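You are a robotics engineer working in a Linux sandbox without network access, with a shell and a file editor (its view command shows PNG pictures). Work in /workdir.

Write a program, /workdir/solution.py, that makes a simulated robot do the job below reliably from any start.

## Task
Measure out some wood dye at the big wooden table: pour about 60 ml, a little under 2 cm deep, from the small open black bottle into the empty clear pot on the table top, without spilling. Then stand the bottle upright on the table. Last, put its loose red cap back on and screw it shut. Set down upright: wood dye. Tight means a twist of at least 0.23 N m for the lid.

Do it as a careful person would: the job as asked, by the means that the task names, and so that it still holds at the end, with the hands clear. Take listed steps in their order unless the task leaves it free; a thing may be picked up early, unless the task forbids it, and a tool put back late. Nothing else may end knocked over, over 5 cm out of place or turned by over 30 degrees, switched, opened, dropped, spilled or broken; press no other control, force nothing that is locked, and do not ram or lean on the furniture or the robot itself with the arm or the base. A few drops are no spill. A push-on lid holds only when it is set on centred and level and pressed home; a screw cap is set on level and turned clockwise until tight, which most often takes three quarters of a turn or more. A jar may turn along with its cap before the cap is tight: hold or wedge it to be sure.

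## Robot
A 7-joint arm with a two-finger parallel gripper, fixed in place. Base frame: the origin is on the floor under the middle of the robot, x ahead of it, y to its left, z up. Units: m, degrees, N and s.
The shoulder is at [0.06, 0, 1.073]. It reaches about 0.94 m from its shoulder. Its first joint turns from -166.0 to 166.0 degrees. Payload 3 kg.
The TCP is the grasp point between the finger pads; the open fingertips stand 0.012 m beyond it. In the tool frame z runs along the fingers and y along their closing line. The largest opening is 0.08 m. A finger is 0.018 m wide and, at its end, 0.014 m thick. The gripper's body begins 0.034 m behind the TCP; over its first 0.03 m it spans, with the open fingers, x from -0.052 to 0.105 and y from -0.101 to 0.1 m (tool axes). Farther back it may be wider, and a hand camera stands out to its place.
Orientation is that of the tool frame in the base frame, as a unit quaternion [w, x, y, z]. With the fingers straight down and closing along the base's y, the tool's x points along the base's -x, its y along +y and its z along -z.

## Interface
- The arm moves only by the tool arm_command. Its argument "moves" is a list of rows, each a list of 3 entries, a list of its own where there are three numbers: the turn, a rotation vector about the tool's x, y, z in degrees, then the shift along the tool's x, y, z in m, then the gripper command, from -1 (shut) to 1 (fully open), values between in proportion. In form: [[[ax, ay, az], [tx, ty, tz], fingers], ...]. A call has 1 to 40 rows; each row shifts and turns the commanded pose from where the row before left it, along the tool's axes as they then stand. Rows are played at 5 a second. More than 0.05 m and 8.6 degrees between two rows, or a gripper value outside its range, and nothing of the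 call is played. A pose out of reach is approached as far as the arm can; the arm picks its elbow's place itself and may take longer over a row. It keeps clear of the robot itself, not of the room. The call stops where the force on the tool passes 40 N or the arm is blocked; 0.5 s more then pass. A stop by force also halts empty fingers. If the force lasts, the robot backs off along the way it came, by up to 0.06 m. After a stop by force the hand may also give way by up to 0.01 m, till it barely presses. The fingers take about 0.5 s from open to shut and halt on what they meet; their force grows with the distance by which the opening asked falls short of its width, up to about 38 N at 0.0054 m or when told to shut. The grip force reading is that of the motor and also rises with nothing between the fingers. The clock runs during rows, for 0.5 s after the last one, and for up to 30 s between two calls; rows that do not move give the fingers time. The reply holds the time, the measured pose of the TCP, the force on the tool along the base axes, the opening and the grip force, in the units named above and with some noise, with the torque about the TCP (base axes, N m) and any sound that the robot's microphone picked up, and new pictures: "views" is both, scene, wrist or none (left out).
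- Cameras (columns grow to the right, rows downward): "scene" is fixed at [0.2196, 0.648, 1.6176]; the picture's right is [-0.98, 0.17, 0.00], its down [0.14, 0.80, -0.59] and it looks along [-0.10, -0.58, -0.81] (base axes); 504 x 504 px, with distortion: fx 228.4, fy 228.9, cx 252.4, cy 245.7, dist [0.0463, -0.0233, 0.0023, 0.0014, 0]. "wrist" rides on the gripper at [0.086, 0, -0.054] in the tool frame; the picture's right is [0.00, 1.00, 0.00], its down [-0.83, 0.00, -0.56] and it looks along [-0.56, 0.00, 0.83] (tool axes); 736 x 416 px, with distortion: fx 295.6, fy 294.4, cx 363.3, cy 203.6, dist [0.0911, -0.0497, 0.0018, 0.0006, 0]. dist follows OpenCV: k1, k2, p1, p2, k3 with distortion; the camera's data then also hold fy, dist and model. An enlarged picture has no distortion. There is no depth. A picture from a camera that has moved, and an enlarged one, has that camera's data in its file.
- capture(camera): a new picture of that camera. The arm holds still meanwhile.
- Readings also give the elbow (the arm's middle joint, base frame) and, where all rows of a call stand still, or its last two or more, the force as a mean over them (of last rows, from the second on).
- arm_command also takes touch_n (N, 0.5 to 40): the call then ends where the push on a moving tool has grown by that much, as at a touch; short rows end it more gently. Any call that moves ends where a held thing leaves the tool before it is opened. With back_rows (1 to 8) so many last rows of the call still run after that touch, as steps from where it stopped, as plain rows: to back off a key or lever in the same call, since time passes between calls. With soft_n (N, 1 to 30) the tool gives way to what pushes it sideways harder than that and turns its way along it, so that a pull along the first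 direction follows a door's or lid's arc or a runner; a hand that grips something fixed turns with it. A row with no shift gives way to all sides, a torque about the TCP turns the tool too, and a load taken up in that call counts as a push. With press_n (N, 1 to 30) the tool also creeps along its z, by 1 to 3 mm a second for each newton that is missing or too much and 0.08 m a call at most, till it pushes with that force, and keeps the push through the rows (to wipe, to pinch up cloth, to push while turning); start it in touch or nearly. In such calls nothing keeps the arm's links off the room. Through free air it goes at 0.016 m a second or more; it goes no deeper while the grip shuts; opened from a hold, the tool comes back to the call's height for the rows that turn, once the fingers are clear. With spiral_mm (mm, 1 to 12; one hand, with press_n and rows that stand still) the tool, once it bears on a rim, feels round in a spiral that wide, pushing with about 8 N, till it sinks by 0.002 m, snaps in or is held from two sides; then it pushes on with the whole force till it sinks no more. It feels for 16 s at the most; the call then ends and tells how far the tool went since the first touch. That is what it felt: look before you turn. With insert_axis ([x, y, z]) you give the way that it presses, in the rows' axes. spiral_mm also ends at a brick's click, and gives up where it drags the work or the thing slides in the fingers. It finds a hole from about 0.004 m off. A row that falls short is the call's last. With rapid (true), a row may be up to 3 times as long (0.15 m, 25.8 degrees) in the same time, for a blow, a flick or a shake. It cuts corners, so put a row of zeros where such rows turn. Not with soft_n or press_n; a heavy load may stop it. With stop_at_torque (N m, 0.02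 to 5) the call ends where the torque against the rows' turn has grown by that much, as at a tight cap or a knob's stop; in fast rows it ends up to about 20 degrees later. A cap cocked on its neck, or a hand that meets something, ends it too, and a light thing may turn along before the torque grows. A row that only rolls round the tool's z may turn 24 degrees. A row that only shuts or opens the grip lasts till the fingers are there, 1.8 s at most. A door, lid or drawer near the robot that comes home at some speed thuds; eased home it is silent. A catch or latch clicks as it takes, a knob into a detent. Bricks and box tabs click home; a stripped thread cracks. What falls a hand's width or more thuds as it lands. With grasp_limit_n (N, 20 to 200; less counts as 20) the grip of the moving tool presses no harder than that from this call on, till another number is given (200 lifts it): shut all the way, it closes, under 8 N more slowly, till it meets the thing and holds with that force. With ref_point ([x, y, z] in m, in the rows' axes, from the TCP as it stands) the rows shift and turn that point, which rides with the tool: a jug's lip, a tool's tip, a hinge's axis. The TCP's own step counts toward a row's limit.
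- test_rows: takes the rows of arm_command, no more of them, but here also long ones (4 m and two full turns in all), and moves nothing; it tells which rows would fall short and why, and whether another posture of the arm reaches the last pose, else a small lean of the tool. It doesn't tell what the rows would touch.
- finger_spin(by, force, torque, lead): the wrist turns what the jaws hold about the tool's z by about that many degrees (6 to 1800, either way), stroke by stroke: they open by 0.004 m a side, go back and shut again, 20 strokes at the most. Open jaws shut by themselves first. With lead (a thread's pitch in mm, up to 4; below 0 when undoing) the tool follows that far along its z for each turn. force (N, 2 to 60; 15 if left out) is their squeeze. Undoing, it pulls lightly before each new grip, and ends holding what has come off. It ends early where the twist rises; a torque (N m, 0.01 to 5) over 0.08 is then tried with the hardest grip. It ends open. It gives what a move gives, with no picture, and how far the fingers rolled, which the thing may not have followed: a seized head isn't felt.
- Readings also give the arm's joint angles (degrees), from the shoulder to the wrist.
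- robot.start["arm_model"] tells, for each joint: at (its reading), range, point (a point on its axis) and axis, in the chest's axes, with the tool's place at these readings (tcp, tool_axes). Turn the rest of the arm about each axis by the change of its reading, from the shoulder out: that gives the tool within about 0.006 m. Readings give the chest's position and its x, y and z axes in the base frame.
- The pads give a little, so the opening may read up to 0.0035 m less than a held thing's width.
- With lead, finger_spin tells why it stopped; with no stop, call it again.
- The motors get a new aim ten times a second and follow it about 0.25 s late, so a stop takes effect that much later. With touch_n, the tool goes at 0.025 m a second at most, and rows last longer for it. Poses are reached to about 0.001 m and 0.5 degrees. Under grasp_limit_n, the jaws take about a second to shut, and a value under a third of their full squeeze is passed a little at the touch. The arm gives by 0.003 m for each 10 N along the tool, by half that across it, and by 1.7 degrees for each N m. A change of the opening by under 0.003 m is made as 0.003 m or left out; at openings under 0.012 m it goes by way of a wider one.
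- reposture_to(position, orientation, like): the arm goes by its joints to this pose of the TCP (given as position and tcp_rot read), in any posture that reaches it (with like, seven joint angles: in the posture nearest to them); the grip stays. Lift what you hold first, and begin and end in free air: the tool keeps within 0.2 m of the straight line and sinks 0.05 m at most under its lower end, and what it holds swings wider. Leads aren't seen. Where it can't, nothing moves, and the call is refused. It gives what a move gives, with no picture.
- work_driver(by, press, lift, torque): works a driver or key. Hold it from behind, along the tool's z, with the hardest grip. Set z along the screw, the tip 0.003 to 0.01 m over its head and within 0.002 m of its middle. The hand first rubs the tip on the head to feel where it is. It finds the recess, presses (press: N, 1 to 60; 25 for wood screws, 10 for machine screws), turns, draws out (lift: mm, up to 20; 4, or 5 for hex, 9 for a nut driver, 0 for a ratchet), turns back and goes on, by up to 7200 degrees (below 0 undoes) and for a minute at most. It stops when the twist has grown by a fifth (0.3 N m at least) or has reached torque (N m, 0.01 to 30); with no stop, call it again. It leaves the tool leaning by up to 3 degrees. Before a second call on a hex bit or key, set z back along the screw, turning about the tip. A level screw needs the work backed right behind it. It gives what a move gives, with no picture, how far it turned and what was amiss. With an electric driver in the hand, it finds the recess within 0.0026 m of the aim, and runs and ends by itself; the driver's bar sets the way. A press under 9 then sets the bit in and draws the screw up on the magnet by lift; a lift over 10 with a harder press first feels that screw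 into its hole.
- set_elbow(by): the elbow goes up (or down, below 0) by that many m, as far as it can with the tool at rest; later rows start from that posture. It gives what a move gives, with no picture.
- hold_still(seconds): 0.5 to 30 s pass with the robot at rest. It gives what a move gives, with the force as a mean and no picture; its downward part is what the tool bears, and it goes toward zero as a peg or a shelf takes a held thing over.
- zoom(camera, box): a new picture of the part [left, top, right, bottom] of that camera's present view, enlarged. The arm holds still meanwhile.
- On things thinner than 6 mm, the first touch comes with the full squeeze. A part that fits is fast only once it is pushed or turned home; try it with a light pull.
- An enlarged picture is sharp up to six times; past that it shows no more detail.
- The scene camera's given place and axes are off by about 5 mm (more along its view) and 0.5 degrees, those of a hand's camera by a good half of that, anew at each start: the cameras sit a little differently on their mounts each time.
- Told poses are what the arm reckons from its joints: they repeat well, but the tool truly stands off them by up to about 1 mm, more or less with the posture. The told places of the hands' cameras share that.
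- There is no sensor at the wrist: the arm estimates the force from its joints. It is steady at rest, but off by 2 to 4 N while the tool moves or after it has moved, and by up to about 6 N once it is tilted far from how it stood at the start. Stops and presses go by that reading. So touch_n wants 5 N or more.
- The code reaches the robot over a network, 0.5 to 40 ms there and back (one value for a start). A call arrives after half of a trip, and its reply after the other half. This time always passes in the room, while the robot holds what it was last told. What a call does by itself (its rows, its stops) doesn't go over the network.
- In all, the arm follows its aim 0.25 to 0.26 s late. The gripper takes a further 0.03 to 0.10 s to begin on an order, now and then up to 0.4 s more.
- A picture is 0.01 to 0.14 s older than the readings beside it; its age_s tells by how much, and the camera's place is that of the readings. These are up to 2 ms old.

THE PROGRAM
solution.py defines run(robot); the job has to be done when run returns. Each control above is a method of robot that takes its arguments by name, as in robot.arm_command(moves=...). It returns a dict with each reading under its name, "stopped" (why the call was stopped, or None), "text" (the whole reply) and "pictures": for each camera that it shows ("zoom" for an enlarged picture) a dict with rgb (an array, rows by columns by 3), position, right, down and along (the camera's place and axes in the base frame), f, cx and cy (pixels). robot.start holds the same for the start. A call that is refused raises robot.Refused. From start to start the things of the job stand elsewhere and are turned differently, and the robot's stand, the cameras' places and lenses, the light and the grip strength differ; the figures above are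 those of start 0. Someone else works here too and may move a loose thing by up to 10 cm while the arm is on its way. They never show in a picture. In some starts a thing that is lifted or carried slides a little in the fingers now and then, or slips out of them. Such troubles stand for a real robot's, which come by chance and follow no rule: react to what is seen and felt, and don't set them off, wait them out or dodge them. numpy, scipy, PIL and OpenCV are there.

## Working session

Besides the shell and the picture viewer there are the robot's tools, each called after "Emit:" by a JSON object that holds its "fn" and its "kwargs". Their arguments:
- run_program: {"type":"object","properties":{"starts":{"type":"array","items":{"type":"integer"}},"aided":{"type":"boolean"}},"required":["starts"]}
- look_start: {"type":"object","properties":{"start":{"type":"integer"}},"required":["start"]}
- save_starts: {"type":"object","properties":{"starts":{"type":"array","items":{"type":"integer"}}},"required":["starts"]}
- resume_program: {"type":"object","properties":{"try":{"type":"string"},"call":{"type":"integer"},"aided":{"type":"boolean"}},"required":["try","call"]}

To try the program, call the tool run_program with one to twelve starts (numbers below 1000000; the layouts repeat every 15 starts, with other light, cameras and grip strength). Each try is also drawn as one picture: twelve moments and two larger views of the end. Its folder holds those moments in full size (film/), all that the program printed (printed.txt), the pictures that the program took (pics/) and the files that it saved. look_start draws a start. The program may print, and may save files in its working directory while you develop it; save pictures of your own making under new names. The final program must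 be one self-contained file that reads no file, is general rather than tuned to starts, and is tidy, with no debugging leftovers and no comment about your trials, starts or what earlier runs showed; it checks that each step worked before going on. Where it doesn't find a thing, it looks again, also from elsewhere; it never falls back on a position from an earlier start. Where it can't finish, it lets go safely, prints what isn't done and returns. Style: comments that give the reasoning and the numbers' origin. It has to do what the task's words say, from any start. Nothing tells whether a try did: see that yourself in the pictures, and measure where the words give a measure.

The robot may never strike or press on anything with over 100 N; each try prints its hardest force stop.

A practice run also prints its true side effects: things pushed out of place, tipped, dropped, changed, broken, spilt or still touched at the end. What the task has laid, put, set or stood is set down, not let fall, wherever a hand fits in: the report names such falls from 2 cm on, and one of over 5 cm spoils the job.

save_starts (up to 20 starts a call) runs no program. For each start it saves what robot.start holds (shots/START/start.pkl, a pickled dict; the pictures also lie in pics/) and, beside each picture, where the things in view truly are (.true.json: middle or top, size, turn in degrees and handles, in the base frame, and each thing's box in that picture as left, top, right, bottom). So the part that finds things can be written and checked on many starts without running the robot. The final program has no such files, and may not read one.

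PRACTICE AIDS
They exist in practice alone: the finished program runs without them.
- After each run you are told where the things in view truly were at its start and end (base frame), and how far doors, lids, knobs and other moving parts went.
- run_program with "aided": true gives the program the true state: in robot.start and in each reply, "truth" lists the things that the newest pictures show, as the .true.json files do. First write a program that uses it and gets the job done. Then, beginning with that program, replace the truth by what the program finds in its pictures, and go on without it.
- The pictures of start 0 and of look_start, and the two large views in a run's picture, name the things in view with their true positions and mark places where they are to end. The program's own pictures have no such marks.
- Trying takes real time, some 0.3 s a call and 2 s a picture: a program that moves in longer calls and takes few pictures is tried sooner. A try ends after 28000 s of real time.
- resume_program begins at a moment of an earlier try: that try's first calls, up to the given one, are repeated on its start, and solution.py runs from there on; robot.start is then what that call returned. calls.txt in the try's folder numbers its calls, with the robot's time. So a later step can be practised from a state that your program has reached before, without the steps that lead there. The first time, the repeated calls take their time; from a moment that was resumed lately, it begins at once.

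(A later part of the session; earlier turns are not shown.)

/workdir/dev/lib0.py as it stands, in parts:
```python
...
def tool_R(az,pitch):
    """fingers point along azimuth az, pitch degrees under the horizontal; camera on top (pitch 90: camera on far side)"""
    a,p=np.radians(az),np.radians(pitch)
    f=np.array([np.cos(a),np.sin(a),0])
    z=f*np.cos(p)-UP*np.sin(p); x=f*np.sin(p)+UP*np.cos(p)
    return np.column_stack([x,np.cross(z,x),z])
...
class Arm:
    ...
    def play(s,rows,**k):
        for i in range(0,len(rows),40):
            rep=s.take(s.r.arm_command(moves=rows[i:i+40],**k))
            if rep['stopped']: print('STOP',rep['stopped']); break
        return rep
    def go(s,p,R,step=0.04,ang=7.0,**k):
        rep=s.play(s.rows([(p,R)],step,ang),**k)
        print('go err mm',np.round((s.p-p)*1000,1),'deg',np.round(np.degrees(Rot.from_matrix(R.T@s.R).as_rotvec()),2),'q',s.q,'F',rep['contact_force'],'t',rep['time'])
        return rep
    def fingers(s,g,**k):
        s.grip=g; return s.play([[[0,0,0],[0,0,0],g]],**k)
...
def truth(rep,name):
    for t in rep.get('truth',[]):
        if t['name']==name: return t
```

Emit:
{"fn": "resume_program", "kwargs": {"try": "runs/006_start0", "call": 150, "aided": true}}

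```text
start 0: the program ran to its end; ended at 364 s after 165 calls; force stops 0; side effects: bottle/cap is still touched; picture: runs/008_start0/film.png
truly, at the start (base frame, m): wood dye bottle middle [0.391, 0.459, 0.944], turned 32.0 degrees; odds pot middle [0.553, 0.246, 0.912], turned 152.0 degrees; main table top [0.861, 0.387, 0.87], turned -45.0 degrees
truly, at the end (base frame, m): wood dye bottle middle [0.397, 0.454, 0.944], turned -36.0 degrees; main table top [0.861, 0.387, 0.87], turned -45.0 degrees; lid middle [0.396, 0.454, 1.013], turned 125.0 degrees; release spray can middle [0.544, 0.403, 0.945], turned -165.0 degrees; rag middle [0.562, 0.573, 0.892], its own corners [[0.623, 0.518, 0.871], [0.5, 0.48, 0.871], [0.5, 0.577, 0.878], [0.649, 0.575, 0.877]], 23% lying open; rag middle [0.38, 0.664, 0.895], its own corners [[0.411, 0.63, 0.871], [0.278, 0.61, 0.878], [0.342, 0.598, 0.924], [0.503, 0.653, 0.876]], 16% lying open; rag middle [0.249, 0.598, 0.872], its own corners [[0.199, 0.699, 0.871], [0.139, 0.611, 0.871], [0.302, 0.5, 0.871], [0.35, 0.593, 0.871]], 100% lying open; work cap middle [0.489, 0.77, 1.076]; round file middle [0.782, 0.499, 0.884], turned -50.0 degrees; sanding block middle [0.749, 0.382, 0.886], turned -40.0 degrees; rusty steel bar middle [0.714, 0.276, 0.876], turned -65.0 degrees
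truly, parts that move: bench vice jaw slides from -14 (shut) to 36 (open) mm: 0 at the start, 0 to 0 on the way, 0 at the end
8, -0.19]
shut [0.3926, 0.4587, 1.02] [0.3, -0.7, 0.3] bottle 29 rel 210 tilt 1 [0.397, 0.462, 1.014]
run+ Mz mean -0.107 sd 0.110 Fz 10.0 [0.3934, 0.4593, 1.0198] bottle 17 rel 192 tilt 1 [0.399, 0.46, 1.014]  [-0.09, -0.05, -0.16, 0.04, -0.13, -0.01, -0.13, -0.3, 0.02, -0.24]
10+ Mz mean -0.114 sd 0.076 Fz 9.8 [0.3936, 0.4587, 1.0193] bottle -11 rel 172 tilt 0 [0.398, 0.455, 1.014]  [-0.13, -0.2, -0.18, -0.04, -0.01, -0.04, -0.14, -0.19]
10+ Mz mean -0.111 sd 0.081 Fz 10.6 [0.3932, 0.459, 1.0193] bottle -46 rel 171 tilt 0 [0.395, 0.453, 1.014]  [-0.04, -0.12, -0.16, -0.19, -0.14, -0.09, -0.09, -0.25, -0.08, -0.01, 0.06, -0.15]
10- Mz mean -0.152 sd 0.076 Fz 10.0 [0.3929, 0.4588, 1.0192] bottle -11 rel 172 tilt 0 [0.397, 0.455, 1.014]  [-0.18, -0.24, -0.19, -0.28, -0.1, -0.16, -0.08, -0.23, -0.19, -0.05, -0.06, -0.09]
20+ Mz mean -0.055 sd 0.085 Fz 19.6 [0.3942, 0.4585, 1.0192] bottle -48 rel 167 tilt 0 [0.395, 0.452, 1.014]  [-0.16, -0.12, 0.04, -0.01, -0.03, -0.1, -0.18, -0.11, 0.11, 0.05, -0.05, -0.19, -0.07, -0.06]
20- Mz mean -0.228 sd 0.093 Fz 19.9 [0.3933, 0.4597, 1.0191] bottle -7 rel 168 tilt 0 [0.398, 0.456, 1.014]  [-0.23, -0.23, -0.29, -0.21, -0.15, -0.36, -0.05, -0.36, -0.2, -0.26, -0.3, -0.3, -0.16, -0.09]
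30+ Mz mean 0.021 sd 0.102 Fz 30.0 [0.3945, 0.4595, 1.019] bottle -43 rel 162 tilt 0 [0.396, 0.453, 1.014]  [-0.05, 0.08, -0.07, -0.05, -0.01, -0.03, -0.15, 0.09, 0.07, 0.05, 0.09, 0.14, -0.14, 0.2]
30- Mz mean -0.288 sd 0.067 Fz 30.4 [0.3938, 0.4597, 1.019] bottle -3 rel 164 tilt 0 [0.398, 0.456, 1.014]  [-0.29, -0.27, -0.31, -0.42, -0.29, -0.29, -0.22, -0.27, -0.24, -0.28, -0.18, -0.43, -0.25, -0.3]
more [0.3938, 0.4597, 1.019] [-1.8, -2.1, 33.6] None
36+ Mz mean 0.039 sd 0.080 Fz 32.9 [0.3943, 0.4594, 1.0191] bottle -42 rel 162 tilt 0 [0.396, 0.454, 1.014]  [0.04, 0.22, 0.04, 0.02, -0.07, 0.04, 0.08, -0.07, 0.1, 0.07, 0.11, -0.08, 0.01, 0.04]
36- Mz mean -0.335 sd 0.102 Fz 33.0 [0.3941, 0.4605, 1.019] bottle -1 rel 162 tilt 0 [0.399, 0.457, 1.014]  [-0.38, -0.31, -0.52, -0.38, -0.39, -0.16, -0.33, -0.13, -0.26, -0.33, -0.43, -0.35, -0.35, -0.42]
36+ Mz mean 0.050 sd 0.061 Fz 32.8 [0.3943, 0.4602, 1.0189] bottle -18 rel 162 tilt 0 [0.398, 0.455, 1.014]  [-0.03, 0.07, 0.1, -0.07, 0.08, 0.07]
more [0.3947, 0.4602, 1.0189] [0.4, -3.2, 34.9] None
39+ Mz mean 0.078 sd 0.055 Fz 35.0 [0.3946, 0.4601, 1.0189] bottle -36 rel 161 tilt 0 [0.396, 0.454, 1.014]  [0.15, 0.07, 0.0, 0.14, 0.14, 0.04]
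more [0.3945, 0.4602, 1.0189] [1.4, -2.7, 35.1] None
```

```bash
cd /workdir; cat runs/008_start0/printed.txt | cut -c1-260
```

```text
unload [0.3936, 0.4595, 1.0259] [0.4, 1.9, 13.4]
open [0.3935, 0.4594, 1.0259]
air+ Mz mean -0.061 sd 0.051 Fz 1.0 [0.3921, 0.4585, 1.0196] bottle 28 rel 211 tilt 0 [0.393, 0.467, 1.014]  [0.01, -0.05, -0.04, -0.1, -0.09, -0.03, -0.1, -0.1, 0.06, -0.1]
air- Mz mean -0.157 sd 0.087 Fz 0.4 [0.3928, 0.4586, 1.0196] bottle 28 rel 211 tilt 0 [0.393, 0.467, 1.014]  [-0.18, -0.09, -0.2, 0.02, -0.07, -0.23, -0.18, -0.19, -0.28, -0.19]
shut [0.3926, 0.4587, 1.02] [0.3, -0.7, 0.3] bottle 29 rel 210 tilt 1 [0.397, 0.462, 1.014]
run+ Mz mean -0.107 sd 0.110 Fz 10.0 [0.3934, 0.4593, 1.0198] bottle 17 rel 192 tilt 1 [0.399, 0.46, 1.014]  [-0.09, -0.05, -0.16, 0.04, -0.13, -0.01, -0.13, -0.3, 0.02, -0.24]
10+ Mz mean -0.114 sd 0.076 Fz 9.8 [0.3936, 0.4587, 1.0193] bottle -11 rel 172 tilt 0 [0.398, 0.455, 1.014]  [-0.13, -0.2, -0.18, -0.04, -0.01, -0.04, -0.14, -0.19]
10+ Mz mean -0.111 sd 0.081 Fz 10.6 [0.3932, 0.459, 1.0193] bottle -46 rel 171 tilt 0 [0.395, 0.453, 1.014]  [-0.04, -0.12, -0.16, -0.19, -0.14, -0.09, -0.09, -0.25, -0.08, -0.01, 0.06, -0.15]
10- Mz mean -0.152 sd 0.076 Fz 10.0 [0.3929, 0.4588, 1.0192] bottle -11 rel 172 tilt 0 [0.397, 0.455, 1.014]  [-0.18, -0.24, -0.19, -0.28, -0.1, -0.16, -0.08, -0.23, -0.19, -0.05, -0.06, -0.09]
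20+ Mz mean -0.055 sd 0.085 Fz 19.6 [0.3942, 0.4585, 1.0192] bottle -48 rel 167 tilt 0 [0.395, 0.452, 1.014]  [-0.16, -0.12, 0.04, -0.01, -0.03, -0.1, -0.18, -0.11, 0.11, 0.05, -0.05, -0.19, -0.07, -0.06]
20- Mz mean -0.228 sd 0.093 Fz 19.9 [0.3933, 0.4597, 1.0191] bottle -7 rel 168 tilt 0 [0.398, 0.456, 1.014]  [-0.23, -0.23, -0.29, -0.21, -0.15, -0.36, -0.05, -0.36, -0.2, -0.26, -0.3, -0.3, -0.16, -0.09]
30+ Mz mean 0.021 sd 0.102 Fz 30.0 [0.3945, 0.4595, 1.019] bottle -43 rel 162 tilt 0 [0.396, 0.453, 1.014]  [-0.05, 0.08, -0.07, -0.05, -0.01, -0.03, -0.15, 0.09, 0.07, 0.05, 0.09, 0.14, -0.14, 0.2]
30- Mz mean -0.288 sd 0.067 Fz 30.4 [0.3938, 0.4597, 1.019] bottle -3 rel 164 tilt 0 [0.398, 0.456, 1.014]  [-0.29, -0.27, -0.31, -0.42, -0.29, -0.29, -0.22, -0.27, -0.24, -0.28, -0.18, -0.43, -0.25, -0.3]
more [0.3938, 0.4597, 1.019] [-1.8, -2.1, 33.6] None
36+ Mz mean 0.039 sd 0.080 Fz 32.9 [0.3943, 0.4594, 1.0191] bottle -42 rel 162 tilt 0 [0.396, 0.454, 1.014]  [0.04, 0.22, 0.04, 0.02, -0.07, 0.04, 0.08, -0.07, 0.1, 0.07, 0.11, -0.08, 0.01, 0.04]
36- Mz mean -0.335 sd 0.102 Fz 33.0 [0.3941, 0.4605, 1.019] bottle -1 rel 162 tilt 0 [0.399, 0.457, 1.014]  [-0.38, -0.31, -0.52, -0.38, -0.39, -0.16, -0.33, -0.13, -0.26, -0.33, -0.43, -0.35, -0.35, -0.42]
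36+ Mz mean 0.050 sd 0.061 Fz 32.8 [0.3943, 0.4602, 1.0189] bottle -18 rel 162 tilt 0 [0.398, 0.455, 1.014]  [-0.03, 0.07, 0.1, -0.07, 0.08, 0.07]
more [0.3947, 0.4602, 1.0189] [0.4, -3.2, 34.9] None
39+ Mz mean 0.078 sd 0.055 Fz 35.0 [0.3946, 0.4601, 1.0189] bottle -36 rel 161 tilt 0 [0.396, 0.454, 1.014]  [0.15, 0.07, 0.0, 0.14, 0.14, 0.04]
more [0.3945, 0.4602, 1.0189] [1.4, -2.7, 35.1] None
```

```bash
cd /workdir; cat > dev/e8.py <<'EOF'
def rel(r):
    b,l=truth(r,'wood dye bottle'),truth(r,'lid')
    return '' if not(b and l) else 'bottle %s %g rel %g tilt %g %s'%(b['centre'],b['yaw'],(l['yaw']-b['yaw'])%360,b['tilt'],l['centre'])
def run(robot):
    A=Arm(robot); Z=[0,0,0]
    def show(tag,r):
        s=''
        if 'wrist' in r['pictures']:
            p=r['pictures']['wrist']; s='yaw %.2f'%np.degrees(np.arctan2(p['right'][1],p['right'][0]))
        print(tag,r['time'],r['position'],r['contact_force'],r['moment'],r['finger_gap'],s,rel(r),(r['stopped'] or '')[:100])
    def P(tag,rows,**k): r=A.play(rows,views='wrist',**k); show(tag,r); return r
    P('zero',[[Z,Z,-1]]*2)
    for i in range(8): P('up1',[[Z,[0,0,-0.0005],-1]]*2)
    show('hold',robot.hold_still(seconds=2))
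    P('zero',[[Z,Z,-1]]*2)
    P('open',[[Z,Z,0.5]]); P('zero',[[Z,Z,0.5]]*3)
    P('up',[[Z,[0,0,-0.01],0.5]]*5); P('zero',[[Z,Z,0.5]]*3)
    for i in range(5): P('x+.3',[[Z,[0.0003,0,0],0.5]])
    for i in range(5): P('rz+.2',[[[0,0,0.2],Z,0.5]])
    for i in range(3):
        P('far',[[[0,0,-8],[0,0,-0.01],0.5]]*4); P('back',[[[0,0,8],[0,0,0.01],0.5]]*4); P('zero',[[Z,Z,0.5]]*3)
EOF
cat dev/lib0.py dev/e8.py > solution.py
```

```text
(no output)
```

Emit:
{"fn": "resume_program", "kwargs": {"try": "runs/006_start0", "call": 150, "aided": true}}

```text
start 0: the program ran to its end; ended at 213 s after 34 calls; force stops 0; side effects: none; picture: runs/009_start0/film.png
truly, at the start (base frame, m): wood dye bottle middle [0.391, 0.459, 0.944], turned 32.0 degrees; odds pot middle [0.553, 0.246, 0.912], turned 152.0 degrees; main table top [0.861, 0.387, 0.87], turned -45.0 degrees
truly, at the end (base frame, m): wood dye bottle middle [0.393, 0.465, 0.944], turned 27.0 degrees; odds pot middle [0.553, 0.246, 0.912], turned 152.0 degrees; main table top [0.861, 0.387, 0.87], turned -45.0 degrees; lid middle [0.393, 0.465, 1.014], turned -122.0 degrees; release spray can middle [0.544, 0.403, 0.945], turned -165.0 degrees; rag middle [0.38, 0.664, 0.895], its own corners [[0.411, 0.63, 0.871], [0.278, 0.61, 0.878], [0.342, 0.598, 0.924], [0.503, 0.653, 0.876]], 16% lying open; rag middle [0.562, 0.573, 0.892], its own corners [[0.623, 0.518, 0.871], [0.5, 0.48, 0.871], [0.5, 0.577, 0.878], [0.649, 0.575, 0.877]], 23% lying open; rag middle [0.249, 0.598, 0.872], its own corners [[0.199, 0.699, 0.871], [0.139, 0.611, 0.871], [0.302, 0.5, 0.871], [0.35, 0.593, 0.871]], 100% lying open; work cap middle [0.489, 0.77, 1.076]; bench vice jaw middle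 [0.453, 0.837, 1.006], slid to 0.0 (shut -0.014, open 0.036); round file middle [0.782, 0.499, 0.884], turned -50.0 degrees; sanding block middle [0.749, 0.382, 0.886], turned -40.0 degrees; rusty steel bar middle [0.714, 0.276, 0.876], turned -65.0 degrees
truly, parts that move: bench vice jaw slides from -14 (shut) to 36 (open) mm: 0 at the start, 0 to 0 on the way, 0 at the end
11] 0.0602 yaw 100.28 bottle [0.393, 0.465, 0.944] 27 rel 211 tilt 0 [0.393, 0.465, 1.014] 
x+.3 198.1 [0.3917, 0.4576, 1.0708] [2.6, -2.0, -0.3] [0.24, 0.36, -0.12] 0.0602 yaw 100.28 bottle [0.393, 0.465, 0.944] 27 rel 211 tilt 0 [0.393, 0.465, 1.014] 
rz+.2 198.8 [0.3917, 0.4576, 1.0708] [2.4, -2.2, -0.3] [0.27, 0.34, -0.11] 0.0602 yaw 100.28 bottle [0.393, 0.465, 0.944] 27 rel 211 tilt 0 [0.393, 0.465, 1.014] 
rz+.2 199.5 [0.3917, 0.4576, 1.0708] [1.7, -2.3, -0.3] [0.25, 0.23, -0.03] 0.0602 yaw 99.78 bottle [0.393, 0.465, 0.944] 27 rel 211 tilt 0 [0.393, 0.465, 1.014] 
rz+.2 200.3 [0.3917, 0.4576, 1.0708] [1.7, -2.3, -0.3] [0.23, 0.23, -0.04] 0.0602 yaw 99.80 bottle [0.393, 0.465, 0.944] 27 rel 211 tilt 0 [0.393, 0.465, 1.014] 
rz+.2 201.0 [0.3917, 0.4576, 1.0708] [1.3, -1.6, -0.2] [0.22, 0.19, -0.06] 0.0602 yaw 99.27 bottle [0.393, 0.465, 0.944] 27 rel 211 tilt 0 [0.393, 0.465, 1.014] 
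rz+.2 201.7 [0.3917, 0.4576, 1.0708] [1.4, -1.9, -0.2] [0.25, 0.2, -0.07] 0.0602 yaw 99.30 bottle [0.393, 0.465, 0.944] 27 rel 211 tilt 0 [0.393, 0.465, 1.014] 
far 203.0 [0.3917, 0.4578, 1.1103] [0.6, -0.4, 0.1] [0.06, 0.19, -0.23] 0.0602 yaw 131.48 bottle [0.393, 0.465, 0.944] 27 rel 211 tilt 0 [0.393, 0.465, 1.014] 
back 204.4 [0.3914, 0.4577, 1.0706] [0.4, -0.4, 1.6] [-0.06, 0.08, -0.02] 0.0602 yaw 98.95 bottle [0.393, 0.465, 0.944] 27 rel 211 tilt 0 [0.393, 0.465, 1.014] 
zero 205.5 [0.3915, 0.4577, 1.071] [0.4, -0.5, 1.4] [-0.05, 0.07, -0.02] 0.0602 yaw 99.18 bottle [0.393, 0.465, 0.944] 27 rel 211 tilt 0 [0.393, 0.465, 1.014] 
far 206.8 [0.3919, 0.4577, 1.1107] [0.5, -2.0, 0.4] [0.09, 0.04, -0.23] 0.0602 yaw 131.41 bottle [0.393, 0.465, 0.944] 27 rel 211 tilt 0 [0.393, 0.465, 1.014] 
back 208.2 [0.3914, 0.458, 1.0707] [0.7, -1.1, 1.4] [0.06, 0.06, -0.1] 0.0602 yaw 98.99 bottle [0.393, 0.465, 0.944] 27 rel 211 tilt 0 [0.393, 0.465, 1.014] 
zero 209.3 [0.3916, 0.458, 1.071] [0.5, -1.2, 1.6] [0.07, 0.03, -0.11] 0.0602 yaw 99.22 bottle [0.393, 0.465, 0.944] 27 rel 211 tilt 0 [0.393, 0.465, 1.014] 
far 210.6 [0.3915, 0.458, 1.1113] [0.2, -2.5, -0.5] [0.05, -0.02, -0.35] 0.0602 yaw 131.38 bottle [0.393, 0.465, 0.944] 27 rel 211 tilt 0 [0.393, 0.465, 1.014] 
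back 211.9 [0.3915, 0.4576, 1.0709] [0.5, -1.7, 1.9] [0.1, 0.06, -0.25] 0.0602 yaw 99.07 bottle [0.393, 0.465, 0.944] 27 rel 211 tilt 0 [0.393, 0.465, 1.014] 
zero 213.1 [0.3914, 0.4575, 1.0706] [0.7, -1.7, 1.6] [0.11, 0.17, -0.2] 0.0602 yaw 99.25 bottle [0.393, 0.465, 0.944] 27 rel 211 tilt 0 [0.393, 0.465, 1.014]
```

```bash
cd /workdir; cat runs/009_start0/printed.txt | cut -c1-200
```

```text
zero 178.4 [0.3935, 0.4599, 1.0257] [0.0, -2.3, 25.1] [-0.05, 0.17, -0.1] 0.0342 yaw 100.36 bottle [0.393, 0.46, 0.944] 30 rel 210 tilt 0 [0.393, 0.46, 1.014] 
up1 179.3 [0.3938, 0.4596, 1.0257] [-2.0, -1.1, 23.5] [-0.2, 0.13, -0.18] 0.0342 yaw 100.32 bottle [0.394, 0.46, 0.944] 30 rel 210 tilt 0 [0.394, 0.459, 1.014] 
up1 180.3 [0.3934, 0.4595, 1.0257] [-0.9, -0.5, 20.8] [-0.18, 0.13, -0.17] 0.0342 yaw 100.32 bottle [0.393, 0.46, 0.944] 30 rel 210 tilt 0 [0.393, 0.459, 1.014] 
up1 181.2 [0.3935, 0.4595, 1.0257] [-0.9, -0.8, 20.0] [-0.07, 0.08, -0.09] 0.0342 yaw 100.31 bottle [0.393, 0.46, 0.944] 30 rel 210 tilt 0 [0.393, 0.459, 1.014] 
up1 182.1 [0.3934, 0.4594, 1.0258] [-0.5, 0.1, 18.9] [-0.06, 0.08, -0.17] 0.0342 yaw 100.31 bottle [0.393, 0.46, 0.944] 30 rel 210 tilt 0 [0.393, 0.459, 1.014] 
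up1 183.1 [0.3938, 0.4597, 1.0258] [-0.8, 0.3, 17.0] [-0.12, 0.14, -0.1] 0.0342 yaw 100.32 bottle [0.394, 0.46, 0.944] 30 rel 210 tilt 0 [0.394, 0.459, 1.014] 
up1 184.0 [0.3936, 0.4592, 1.0259] [1.0, 1.4, 15.0] [-0.02, 0.13, -0.08] 0.0342 yaw 100.33 bottle [0.393, 0.459, 0.944] 30 rel 210 tilt 0 [0.394, 0.459, 1.014] 
up1 184.9 [0.3935, 0.4594, 1.0259] [1.3, 0.9, 13.2] [-0.04, 0.1, -0.06] 0.0342 yaw 100.32 bottle [0.393, 0.46, 0.944] 30 rel 210 tilt 0 [0.393, 0.459, 1.014] 
up1 185.9 [0.3935, 0.4594, 1.0259] [1.5, 1.0, 11.6] [-0.05, 0.09, -0.07] 0.0342 yaw 100.32 bottle [0.393, 0.46, 0.944] 30 rel 210 tilt 0 [0.393, 0.459, 1.014] 
hold 188.4 [0.3934, 0.4594, 1.0259] [1.5, 0.8, 11.4] [-0.03, 0.12, -0.07] 0.0342  bottle [0.393, 0.459, 0.944] 30 rel 210 tilt 0 [0.393, 0.459, 1.014] 
zero 189.3 [0.3934, 0.4594, 1.0259] [1.4, 1.0, 11.7] [-0.06, 0.12, -0.07] 0.0342 yaw 100.32 bottle [0.393, 0.459, 0.944] 30 rel 210 tilt 0 [0.393, 0.459, 1.014] 
open 190.6 [0.3935, 0.4593, 1.0259] [0.2, -0.4, 2.1] [0.05, 0.13, -0.03] 0.0602 yaw 100.30 bottle [0.393, 0.465, 0.944] 27 rel 211 tilt 0 [0.393, 0.465, 1.014] 
zero 191.8 [0.3935, 0.4593, 1.026] [0.2, -0.5, 2.1] [0.05, 0.12, -0.04] 0.0602 yaw 100.30 bottle [0.393, 0.465, 0.944] 27 rel 211 tilt 0 [0.393, 0.465, 1.014] 
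up 193.3 [0.3925, 0.4584, 1.0708] [1.9, -2.2, -0.2] [0.04, 0.24, -0.08] 0.0602 yaw 100.30 bottle [0.393, 0.465, 0.944] 27 rel 211 tilt 0 [0.393, 0.465, 1.014] 
zero 194.4 [0.3926, 0.4584, 1.0707] [2.1, -2.1, -0.2] [0.02, 0.24, -0.09] 0.0602 yaw 100.30 bottle [0.393, 0.465, 0.944] 27 rel 211 tilt 0 [0.393, 0.465, 1.014] 
x+.3 195.2 [0.3926, 0.4584, 1.0707] [2.2, -1.9, -0.2] [0.01, 0.26, -0.09] 0.0602 yaw 100.30 bottle [0.393, 0.465, 0.944] 27 rel 211 tilt 0 [0.393, 0.465, 1.014] 
x+.3 195.9 [0.3926, 0.4584, 1.0707] [2.0, -2.1, -0.3] [0.04, 0.24, -0.08] 0.0602 yaw 100.30 bottle [0.393, 0.465, 0.944] 27 rel 211 tilt 0 [0.393, 0.465, 1.014] 
x+.3 196.6 [0.3926, 0.4584, 1.0707] [2.2, -2.0, -0.2] [0.03, 0.25, -0.09] 0.0602 yaw 100.30 bottle [0.393, 0.465, 0.944] 27 rel 211 tilt 0 [0.393, 0.465, 1.014] 
x+.3 197.3 [0.3916, 0.4576, 1.0709] [2.6, -2.0, -0.3] [0.25, 0.36, -0.11] 0.0602 yaw 100.28 bottle [0.393, 0.465, 0.944] 27 rel 211 tilt 0 [0.393, 0.465, 1.014] 
x+.3 198.1 [0.3917, 0.4576, 1.0708] [2.6, -2.0, -0.3] [0.24, 0.36, -0.12] 0.0602 yaw 100.28 bottle [0.393, 0.465, 0.944] 27 rel 211 tilt 0 [0.393, 0.465, 1.014] 
rz+.2 198.8 [0.3917, 0.4576, 1.0708] [2.4, -2.2, -0.3] [0.27, 0.34, -0.11] 0.0602 yaw 100.28 bottle [0.393, 0.465, 0.944] 27 rel 211 tilt 0 [0.393, 0.465, 1.014] 
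rz+.2 199.5 [0.3917, 0.4576, 1.0708] [1.7, -2.3, -0.3] [0.25, 0.23, -0.03] 0.0602 yaw 99.78 bottle [0.393, 0.465, 0.944] 27 rel 211 tilt 0 [0.393, 0.465, 1.014] 
rz+.2 200.3 [0.3917, 0.4576, 1.0708] [1.7, -2.3, -0.3] [0.23, 0.23, -0.04] 0.0602 yaw 99.80 bottle [0.393, 0.465, 0.944] 27 rel 211 tilt 0 [0.393, 0.465, 1.014] 
rz+.2 201.0 [0.3917, 0.4576, 1.0708] [1.3, -1.6, -0.2] [0.22, 0.19, -0.06] 0.0602 yaw 99.27 bottle [0.393, 0.465, 0.944] 27 rel 211 tilt 0 [0.393, 0.465, 1.014] 
rz+.2 201.7 [0.3917, 0.4576, 1.0708] [1.4, -1.9, -0.2] [0.25, 0.2, -0.07] 0.0602 yaw 99.30 bottle [0.393, 0.465, 0.944] 27 rel 211 tilt 0 [0.393, 0.465, 1.014] 
far 203.0 [0.3917, 0.4578, 1.1103] [0.6, -0.4, 0.1] [0.06, 0.19, -0.23] 0.0602 yaw 131.48 bottle [0.393, 0.465, 0.944] 27 rel 211 tilt 0 [0.393, 0.465, 1.014] 
back 204.4 [0.3914, 0.4577, 1.0706] [0.4, -0.4, 1.6] [-0.06, 0.08, -0.02] 0.0602 yaw 98.95 bottle [0.393, 0.465, 0.944] 27 rel 211 tilt 0 [0.393, 0.465, 1.014] 
zero 205.5 [0.3915, 0.4577, 1.071] [0.4, -0.5, 1.4] [-0.05, 0.07, -0.02] 0.0602 yaw 99.18 bottle [0.393, 0.465, 0.944] 27 rel 211 tilt 0 [0.393, 0.465, 1.014] 
far 206.8 [0.3919, 0.4577, 1.1107] [0.5, -2.0, 0.4] [0.09, 0.04, -0.23] 0.0602 yaw 131.41 bottle [0.393, 0.465, 0.944] 27 rel 211 tilt 0 [0.393, 0.465, 1.014] 
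back 208.2 [0.3914, 0.458, 1.0707] [0.7, -1.1, 1.4] [0.06, 0.06, -0.1] 0.0602 yaw 98.99 bottle [0.393, 0.465, 0.944] 27 rel 211 tilt 0 [0.393, 0.465, 1.014] 
zero 209.3 [0.3916, 0.458, 1.071] [0.5, -1.2, 1.6] [0.07, 0.03, -0.11] 0.0602 yaw 99.22 bottle [0.393, 0.465, 0.944] 27 rel 211 tilt 0 [0.393, 0.465, 1.014] 
far 210.6 [0.3915, 0.458, 1.1113] [0.2, -2.5, -0.5] [0.05, -0.02, -0.35] 0.0602 yaw 131.38 bottle [0.393, 0.465, 0.944] 27 rel 211 tilt 0 [0.393, 0.465, 1.014] 
back 211.9 [0.3915, 0.4576, 1.0709] [0.5, -1.7, 1.9] [0.1, 0.06, -0.25] 0.0602 yaw 99.07 bottle [0.393, 0.465, 0.944] 27 rel 211 tilt 0 [0.393, 0.465, 1.014] 
zero 213.1 [0.3914, 0.4575, 1.0706] [0.7, -1.7, 1.6] [0.11, 0.17, -0.2] 0.0602 yaw 99.25 bottle [0.393, 0.465, 0.944] 27 rel 211 tilt 0 [0.393, 0.465, 1.014] 
```

```bash
cd /workdir; cat > dev/e9.py <<'EOF'
def rel(r):
    b,l=truth(r,'wood dye bottle'),truth(r,'lid')
    return '' if not(b and l) else 'B %s %g rel %g tilt %g L %s'%(b['centre'],b['yaw'],(l['yaw']-b['yaw'])%360,b['tilt'],l['centre'])
def run(robot):
    A=Arm(robot); Z=[0,0,0]
    def show(tag,r):
        print(tag,r['position'],r['contact_force'],r['moment'],r['finger_gap'],'j7',A.q[6],rel(r),(r['stopped'] or '')[:130],r.get('sound') or '')
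    def P(tag,rows,**k): r=A.play(rows,views='wrist',**k); show(tag,r); return r
    C=np.array([0.460,0.361,0.87]); B=np.array([0.393,0.458,0.87])
    A.go(A.p+[0,0,0.25],tool_R(-8,10))
    H=np.array([0.40,0.33,1.2])
    A.go(H,tool_R(-20,90)); A.go(H,tool_R(255,90))
    R=tool_R(170,90); A.grip=0.4
    A.go(C+[0,0,0.2],R); A.go(C+[0,0,0.05],R,step=0.02); A.go(C+[0,0,0.016],R,step=0.01)
    show('grip',A.fingers(-1,views='wrist'))
    A.go(C+[0,0,0.22],R,step=0.02)
    A.go(B+[0,0,0.22],tool_R(280,90))
    R=tool_R(75,90)
    A.go(B+[0,0,0.22],R)
    r=A.go(B+[0,0,0.175],R,step=0.02,views='wrist'); show('above',r)
    r=A.go(B+[0,0,0.14],R,step=0.002,touch_n=6,views='wrist'); show('touch',r)
    P('press',[[Z,Z,-1]]*6,press_n=15)
    P('run',[[[0,0,8],Z,-1]]*26,press_n=15)
    P('run',[[[0,0,2],Z,-1]]*10,press_n=30)
    P('run',[[[0,0,2],Z,-1]]*10,press_n=30)
    P('run',[[[0,0,2],Z,-1]]*10,press_n=30)
EOF
cat dev/lib0.py dev/e9.py > solution.py
```

```text
(no output)
```

Emit:
{"fn": "resume_program", "kwargs": {"try": "runs/005_start0", "call": 122, "aided": true}}

```text
start 0: the program ran to its end; ended at 176 s after 17 calls; force stops 0; side effects: bottle/cap is still touched; picture: runs/010_start0/film.png
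truly, at the start (base frame, m): wood dye bottle middle [0.391, 0.459, 0.944], turned 32.0 degrees; odds pot middle [0.553, 0.246, 0.912], turned 152.0 degrees; main table top [0.861, 0.387, 0.87], turned -45.0 degrees
truly, at the end (base frame, m): wood dye bottle middle [0.396, 0.459, 0.944], turned 19.0 degrees; odds pot middle [0.553, 0.246, 0.912], turned 152.0 degrees; main table top [0.861, 0.387, 0.87], turned -45.0 degrees; lid middle [0.396, 0.459, 1.014], turned -139.0 degrees; release spray can middle [0.544, 0.403, 0.945], turned -165.0 degrees; rag middle [0.562, 0.573, 0.892], its own corners [[0.623, 0.518, 0.871], [0.5, 0.48, 0.871], [0.5, 0.577, 0.878], [0.649, 0.575, 0.877]], 23% lying open; rag middle [0.38, 0.664, 0.895], its own corners [[0.411, 0.63, 0.871], [0.278, 0.61, 0.878], [0.342, 0.598, 0.924], [0.503, 0.653, 0.876]], 16% lying open; rag middle [0.249, 0.598, 0.872], its own corners [[0.199, 0.699, 0.871], [0.139, 0.611, 0.871], [0.302, 0.5, 0.871], [0.35, 0.593, 0.871]], 100% lying open; work cap middle [0.489, 0.77, 1.076]; round file middle [0.782, 0.499, 0.884], turned -50.0 degrees; sanding block middle [0.749, 0.382, 0.886], turned -40.0 degrees; rusty steel bar middle [0.714, 0.276, 0.876], turned -65.0 degrees
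truly, parts that move: bench vice jaw slides from -14 (shut) to 36 (open) mm: 0 at the start, 0 to 0 on the way, 0 at the end

go err mm [ 0.  -0.1 -0.1] deg [ 0.02  0.23 -0.24] q [ 28.2  -1.3  13.7 120.2   0.5  61.2  51.5] F [0.0, -2.4, 1.4] t 139.4
go err mm [ 0.2  0.1 -0.1] deg [ 0.1  -0.12 -0.24] q [ 28.6  11.2  13.5 129.   -4.3  40.2  55. ] F [0.3, -0.3, 3.1] t 141.5
go err mm [-0.2  0.8  0.2] deg [ 0.09 -0.24  0.33] q [ 29.2  15.2  12.8 129.6  -6.1  35.7  56.8] F [1.6, -1.2, 2.2] t 142.9
grip [0.4595, 0.3612, 0.8859] [0.9, -1.9, 1.3] [0.28, 0.08, 0.01] 0.0344 j7 56.8 B [0.393, 0.458, 0.944] 34 rel 191 tilt 0 L [0.46, 0.361, 0.878]  
go err mm [ 0.8 -1.1  0.7] deg [-0.1   0.12 -0.24] q [ 27.5  -2.4  14.2 118.4   0.8  64.   51.1] F [-0.6, -0.8, -0.1] t 147.0
go err mm [0.2 1.1 0. ] deg [-0.16 -0.01  0.34] q [ 33.4   2.7  20.9 112.5  -0.9  65.  -45. ] F [1.6, 0.3, 0.8] t 150.7
go err mm [0.4 1.2 0.2] deg [ 0.16 -0.02  0.21] q [  29.4    2.8   25.   112.5   -1.2   64.9 -199.9] F [0.7, -1.1, 1.1] t 155.8
go err mm [ 0.1 -0.5 -0.2] deg [-0.39  0.13 -0.21] q [  29.5    4.9   25.   117.    -2.8   58.4 -199.2] F [1.2, -0.2, 0.6] t 157.2
above [0.3931, 0.4575, 1.0448] [1.2, -0.2, 0.6] [-0.15, 0.19, -0.09] 0.0343 j7 -199.2 B [0.393, 0.458, 0.944] 34 rel 95 tilt 0 L [0.393, 0.457, 1.037]  
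STOP stopped in row 13: the force on the tool changed by as much as was asked; the commanded pose now lies on the row's line, as far along as the tool got
go err mm [ 0.2 -0.4 14.7] deg [ 0.09  0.07 -0.21] q [  29.5    6.4   25.1  118.3   -3.2   56.  -199. ] F [-0.6, 0.2, 2.5] t 160.3
touch [0.3932, 0.4576, 1.0247] [-0.6, 0.2, 2.5] [0.0, 0.02, 0.05] 0.0343 j7 -199.0 B [0.393, 0.457, 0.944] 34 rel 95 tilt 0 L [0.393, 0.457, 1.016] stopped in row 13: the force on the tool changed by as much as was asked; the commanded pose now lies on the row's line, as far al 
press [0.3933, 0.4577, 1.0247] [-2.1, 0.1, 14.0] [-0.24, 0.09, -0.01] 0.0343 j7 -199.0 B [0.393, 0.458, 0.944] 34 rel 95 tilt 0 L [0.393, 0.458, 1.016]  
run [0.3937, 0.458, 1.0226] [-1.3, -2.3, 16.7] [0.04, 0.35, -0.1] 0.0343 j7 8.0 B [0.394, 0.458, 0.944] 32 rel 249 tilt 0 L [0.394, 0.458, 1.014]  
run [0.3945, 0.4592, 1.022] [-2.9, -3.2, 31.3] [-0.46, 0.06, 0.03] 0.0343 j7 28.4 B [0.394, 0.459, 0.944] 32 rel 229 tilt 0 L [0.394, 0.459, 1.014]  
run [0.3944, 0.4589, 1.0218] [-1.9, -4.2, 31.0] [-0.42, 0.1, -0.19] 0.0343 j7 48.2 B [0.394, 0.459, 0.944] 32 rel 209 tilt 0 L [0.394, 0.459, 1.014]  
run [0.3957, 0.4593, 1.0218] [1.5, -2.5, 30.3] [-0.22, -0.01, -0.01] 0.0343 j7 68.2 B [0.396, 0.459, 0.944] 19 rel 202 tilt 0 L [0.396, 0.459, 1.014]
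```

```bash
cd /workdir; grep -v "^go" runs/010_start0/printed.txt | cut -c1-230; tail -2 runs/010_start0/calls.txt
```

```text
grip [0.4595, 0.3612, 0.8859] [0.9, -1.9, 1.3] [0.28, 0.08, 0.01] 0.0344 j7 56.8 B [0.393, 0.458, 0.944] 34 rel 191 tilt 0 L [0.46, 0.361, 0.878]  
above [0.3931, 0.4575, 1.0448] [1.2, -0.2, 0.6] [-0.15, 0.19, -0.09] 0.0343 j7 -199.2 B [0.393, 0.458, 0.944] 34 rel 95 tilt 0 L [0.393, 0.457, 1.037]  
STOP stopped in row 13: the force on the tool changed by as much as was asked; the commanded pose now lies on the row's line, as far along as the tool got
touch [0.3932, 0.4576, 1.0247] [-0.6, 0.2, 2.5] [0.0, 0.02, 0.05] 0.0343 j7 -199.0 B [0.393, 0.457, 0.944] 34 rel 95 tilt 0 L [0.393, 0.457, 1.016] stopped in row 13: the force on the tool changed by as much as was asked; the comm
press [0.3933, 0.4577, 1.0247] [-2.1, 0.1, 14.0] [-0.24, 0.09, -0.01] 0.0343 j7 -199.0 B [0.393, 0.458, 0.944] 34 rel 95 tilt 0 L [0.393, 0.458, 1.016]  
run [0.3937, 0.458, 1.0226] [-1.3, -2.3, 16.7] [0.04, 0.35, -0.1] 0.0343 j7 8.0 B [0.394, 0.458, 0.944] 32 rel 249 tilt 0 L [0.394, 0.458, 1.014]  
run [0.3945, 0.4592, 1.022] [-2.9, -3.2, 31.3] [-0.46, 0.06, 0.03] 0.0343 j7 28.4 B [0.394, 0.459, 0.944] 32 rel 229 tilt 0 L [0.394, 0.459, 1.014]  
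run [0.3944, 0.4589, 1.0218] [-1.9, -4.2, 31.0] [-0.42, 0.1, -0.19] 0.0343 j7 48.2 B [0.394, 0.459, 0.944] 32 rel 209 tilt 0 L [0.394, 0.459, 1.014]  
run [0.3957, 0.4593, 1.0218] [1.5, -2.5, 30.3] [-0.22, -0.01, -0.01] 0.0343 j7 68.2 B [0.396, 0.459, 0.944] 19 rel 202 tilt 0 L [0.396, 0.459, 1.014]  
138 172.8 s arm_command
139 175.5 s arm_command
```

```bash
cd /workdir; cat > dev/e10.py <<'EOF'
def rel(r):
    b,l=truth(r,'wood dye bottle'),truth(r,'lid')
    return '' if not(b and l) else 'B %s %g rel %g tilt %g L %s'%(b['centre'],b['yaw'],(l['yaw']-b['yaw'])%360,b['tilt'],l['centre'][2])
def run(robot):
    A=Arm(robot); Z=[0,0,0]
    def show(tag,r):
        print(tag,r['position'],r['contact_force'],r['moment'],'j7',A.q[6],rel(r),(r['stopped'] or '')[:170],r.get('sound') or '')
    def P(tag,rows,**k): r=A.play(rows,views='wrist',**k); show(tag,r); return r
    show('start',robot.start)
    P('back',[[[0,0,-8],Z,-1]]*22,press_n=8)
    P('press',[[Z,Z,-1]]*8,press_n=30)
    for i in range(4): P('30',[[[0,0,2],Z,-1]]*8,press_n=30)
    for i in range(5): P('touch',[[[0,0,2],[0,0,0.001],-1]]*5,touch_n=25)
    P('zero',[[Z,Z,-1]]*3)
    P('open',[[Z,Z,0.5]]); P('zero',[[Z,Z,0.5]]*3)
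EOF
cat dev/lib0.py dev/e10.py > solution.py
```

```text
(no output)
```

Emit:
{"fn": "resume_program", "kwargs": {"try": "runs/010_start0", "call": 139, "aided": true}}

```text
start 0: the program ran to its end; ended at 202 s after 14 calls; force stops 1, the hardest at 41 N; side effects: none; picture: runs/011_start0/film.png
truly, at the start (base frame, m): wood dye bottle middle [0.391, 0.459, 0.944], turned 32.0 degrees; odds pot middle [0.553, 0.246, 0.912], turned 152.0 degrees; main table top [0.861, 0.387, 0.87], turned -45.0 degrees
truly, at the end (base frame, m): wood dye bottle middle [0.396, 0.463, 0.944], turned 94.0 degrees; odds pot middle [0.553, 0.246, 0.912], turned 152.0 degrees; main table top [0.861, 0.387, 0.87], turned -45.0 degrees; lid middle [0.396, 0.462, 1.014], turned -66.0 degrees; release spray can middle [0.544, 0.403, 0.945], turned -165.0 degrees; rag middle [0.562, 0.573, 0.892], its own corners [[0.623, 0.518, 0.871], [0.5, 0.48, 0.871], [0.5, 0.577, 0.878], [0.649, 0.575, 0.877]], 23% lying open; rag middle [0.38, 0.664, 0.895], its own corners [[0.411, 0.63, 0.871], [0.278, 0.61, 0.878], [0.342, 0.598, 0.924], [0.503, 0.653, 0.876]], 16% lying open; rag middle [0.249, 0.598, 0.872], its own corners [[0.199, 0.699, 0.871], [0.139, 0.611, 0.871], [0.302, 0.5, 0.871], [0.35, 0.593, 0.871]], 100% lying open; work cap middle [0.489, 0.77, 1.076]; bench vice jaw middle [0.453, 0.837, 1.006], slid to 0.0 (shut -0.014, open 0.036); round file middle [0.782, 0.499, 0.884], turned -50.0 degrees; sanding block middle [0.749, 0.382, 0.886], turned -40.0 degrees; rusty steel bar middle [0.714, 0.276, 0.876], turned -65.0 degrees
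truly, parts that move: bench vice jaw slides from -14 (shut) to 36 (open) mm: 0 at the start, 0 to 0 on the way, 0 at the end
start [0.396, 0.4594, 1.0217] [2.2, -2.4, 29.0] [-0.23, -0.16, 0.01] j7 68.1 B [0.396, 0.459, 0.944] 19 rel 204 tilt 0 L 1.014  
back [0.3929, 0.4589, 1.0218] [-1.5, 0.8, 9.2] [-0.13, 0.33, -0.06] j7 -106.9 B [0.393, 0.459, 0.944] -166 rel 204 tilt 0 L 1.014  
press [0.3934, 0.4591, 1.0217] [-2.7, -0.3, 28.7] [-0.24, 0.19, -0.1] j7 -106.8 B [0.393, 0.459, 0.944] -166 rel 204 tilt 0 L 1.014  
30 [0.395, 0.4587, 1.0216] [-0.3, -2.6, 29.9] [-0.41, 0.42, -0.07] j7 -91.3 B [0.395, 0.459, 0.944] 179 rel 204 tilt 0 L 1.014  
30 [0.3948, 0.4585, 1.0217] [2.1, -1.8, 28.2] [-0.17, 0.43, 0.06] j7 -75.6 B [0.395, 0.458, 0.944] 163 rel 204 tilt 0 L 1.014  
30 [0.3951, 0.4587, 1.0216] [-0.9, -3.6, 30.0] [0.0, 0.08, 0.1] j7 -59.5 B [0.395, 0.459, 0.944] 147 rel 204 tilt 0 L 1.014  
30 [0.3949, 0.4586, 1.0216] [-0.2, -1.8, 30.9] [-0.39, 0.33, 0.04] j7 -43.7 B [0.395, 0.458, 0.944] 131 rel 204 tilt 0 L 1.014  
touch [0.3949, 0.4593, 1.0217] [-0.8, -3.5, 38.4] [-0.04, 0.47, 0.17] j7 -33.8 B [0.395, 0.459, 0.944] 125 rel 200 tilt 0 L 1.013  
STOP stopped in row 2: the force on the tool passed its limit at 41 N (the readings are from after the stop); the commanded pose is now the measured one
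touch [0.3947, 0.4603, 1.0216] [-1.4, -1.4, 6.2] [0.34, 0.01, -0.14] j7 -32.4 B [0.395, 0.46, 0.944] 124 rel 199 tilt 0 L 1.014 stopped in row 2: the force on the tool passed its limit at 41 N (the readings are from after the stop); the commanded pose is now the measured one 
touch [0.396, 0.4604, 1.0218] [1.1, -0.1, 15.2] [-0.14, 0.29, -0.16] j7 -22.5 B [0.396, 0.46, 0.944] 114 rel 200 tilt 0 L 1.014  
touch [0.3959, 0.4606, 1.0217] [0.1, -1.9, 23.9] [-0.23, 0.43, 0.14] j7 -12.7 B [0.396, 0.461, 0.944] 104 rel 200 tilt 0 L 1.014  
touch [0.396, 0.4621, 1.0216] [-3.2, -3.3, 32.7] [-0.18, 0.27, 0.18] j7 -2.7 B [0.396, 0.462, 0.944] 95 rel 199 tilt 0 L 1.013  
zero [0.3961, 0.4621, 1.0216] [-3.0, -3.1, 32.6] [-0.13, 0.27, 0.08] j7 -2.5 B [0.396, 0.462, 0.944] 94 rel 200 tilt 0 L 1.013  
open [0.396, 0.463, 1.0212] [-0.2, -1.0, 2.8] [0.11, 0.09, -0.14] j7 -2.5 B [0.396, 0.463, 0.944] 94 rel 200 tilt 0 L 1.014  
zero [0.3961, 0.463, 1.0215] [-0.1, -0.9, 2.5] [0.09, 0.08, -0.14] j7 -2.5 B [0.396, 0.463, 0.944] 94 rel 200 tilt 0 L 1.014
```

```bash
cd /workdir; grep -v -E "^(go|STOP)" runs/011_start0/printed.txt | cut -c1-300
```

```text
start [0.396, 0.4594, 1.0217] [2.2, -2.4, 29.0] [-0.23, -0.16, 0.01] j7 68.1 B [0.396, 0.459, 0.944] 19 rel 204 tilt 0 L 1.014  
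back [0.3929, 0.4589, 1.0218] [-1.5, 0.8, 9.2] [-0.13, 0.33, -0.06] j7 -106.9 B [0.393, 0.459, 0.944] -166 rel 204 tilt 0 L 1.014  
press [0.3934, 0.4591, 1.0217] [-2.7, -0.3, 28.7] [-0.24, 0.19, -0.1] j7 -106.8 B [0.393, 0.459, 0.944] -166 rel 204 tilt 0 L 1.014  
30 [0.395, 0.4587, 1.0216] [-0.3, -2.6, 29.9] [-0.41, 0.42, -0.07] j7 -91.3 B [0.395, 0.459, 0.944] 179 rel 204 tilt 0 L 1.014  
30 [0.3948, 0.4585, 1.0217] [2.1, -1.8, 28.2] [-0.17, 0.43, 0.06] j7 -75.6 B [0.395, 0.458, 0.944] 163 rel 204 tilt 0 L 1.014  
30 [0.3951, 0.4587, 1.0216] [-0.9, -3.6, 30.0] [0.0, 0.08, 0.1] j7 -59.5 B [0.395, 0.459, 0.944] 147 rel 204 tilt 0 L 1.014  
30 [0.3949, 0.4586, 1.0216] [-0.2, -1.8, 30.9] [-0.39, 0.33, 0.04] j7 -43.7 B [0.395, 0.458, 0.944] 131 rel 204 tilt 0 L 1.014  
touch [0.3949, 0.4593, 1.0217] [-0.8, -3.5, 38.4] [-0.04, 0.47, 0.17] j7 -33.8 B [0.395, 0.459, 0.944] 125 rel 200 tilt 0 L 1.013  
touch [0.3947, 0.4603, 1.0216] [-1.4, -1.4, 6.2] [0.34, 0.01, -0.14] j7 -32.4 B [0.395, 0.46, 0.944] 124 rel 199 tilt 0 L 1.014 stopped in row 2: the force on the tool passed its limit at 41 N (the readings are from after the stop); the commanded pose is now the measured one 
touch [0.396, 0.4604, 1.0218] [1.1, -0.1, 15.2] [-0.14, 0.29, -0.16] j7 -22.5 B [0.396, 0.46, 0.944] 114 rel 200 tilt 0 L 1.014  
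touch [0.3959, 0.4606, 1.0217] [0.1, -1.9, 23.9] [-0.23, 0.43, 0.14] j7 -12.7 B [0.396, 0.461, 0.944] 104 rel 200 tilt 0 L 1.014  
touch [0.396, 0.4621, 1.0216] [-3.2, -3.3, 32.7] [-0.18, 0.27, 0.18] j7 -2.7 B [0.396, 0.462, 0.944] 95 rel 199 tilt 0 L 1.013  
zero [0.3961, 0.4621, 1.0216] [-3.0, -3.1, 32.6] [-0.13, 0.27, 0.08] j7 -2.5 B [0.396, 0.462, 0.944] 94 rel 200 tilt 0 L 1.013  
open [0.396, 0.463, 1.0212] [-0.2, -1.0, 2.8] [0.11, 0.09, -0.14] j7 -2.5 B [0.396, 0.463, 0.944] 94 rel 200 tilt 0 L 1.014  
zero [0.3961, 0.463, 1.0215] [-0.1, -0.9, 2.5] [0.09, 0.08, -0.14] j7 -2.5 B [0.396, 0.463, 0.944] 94 rel 200 tilt 0 L 1.014  
```

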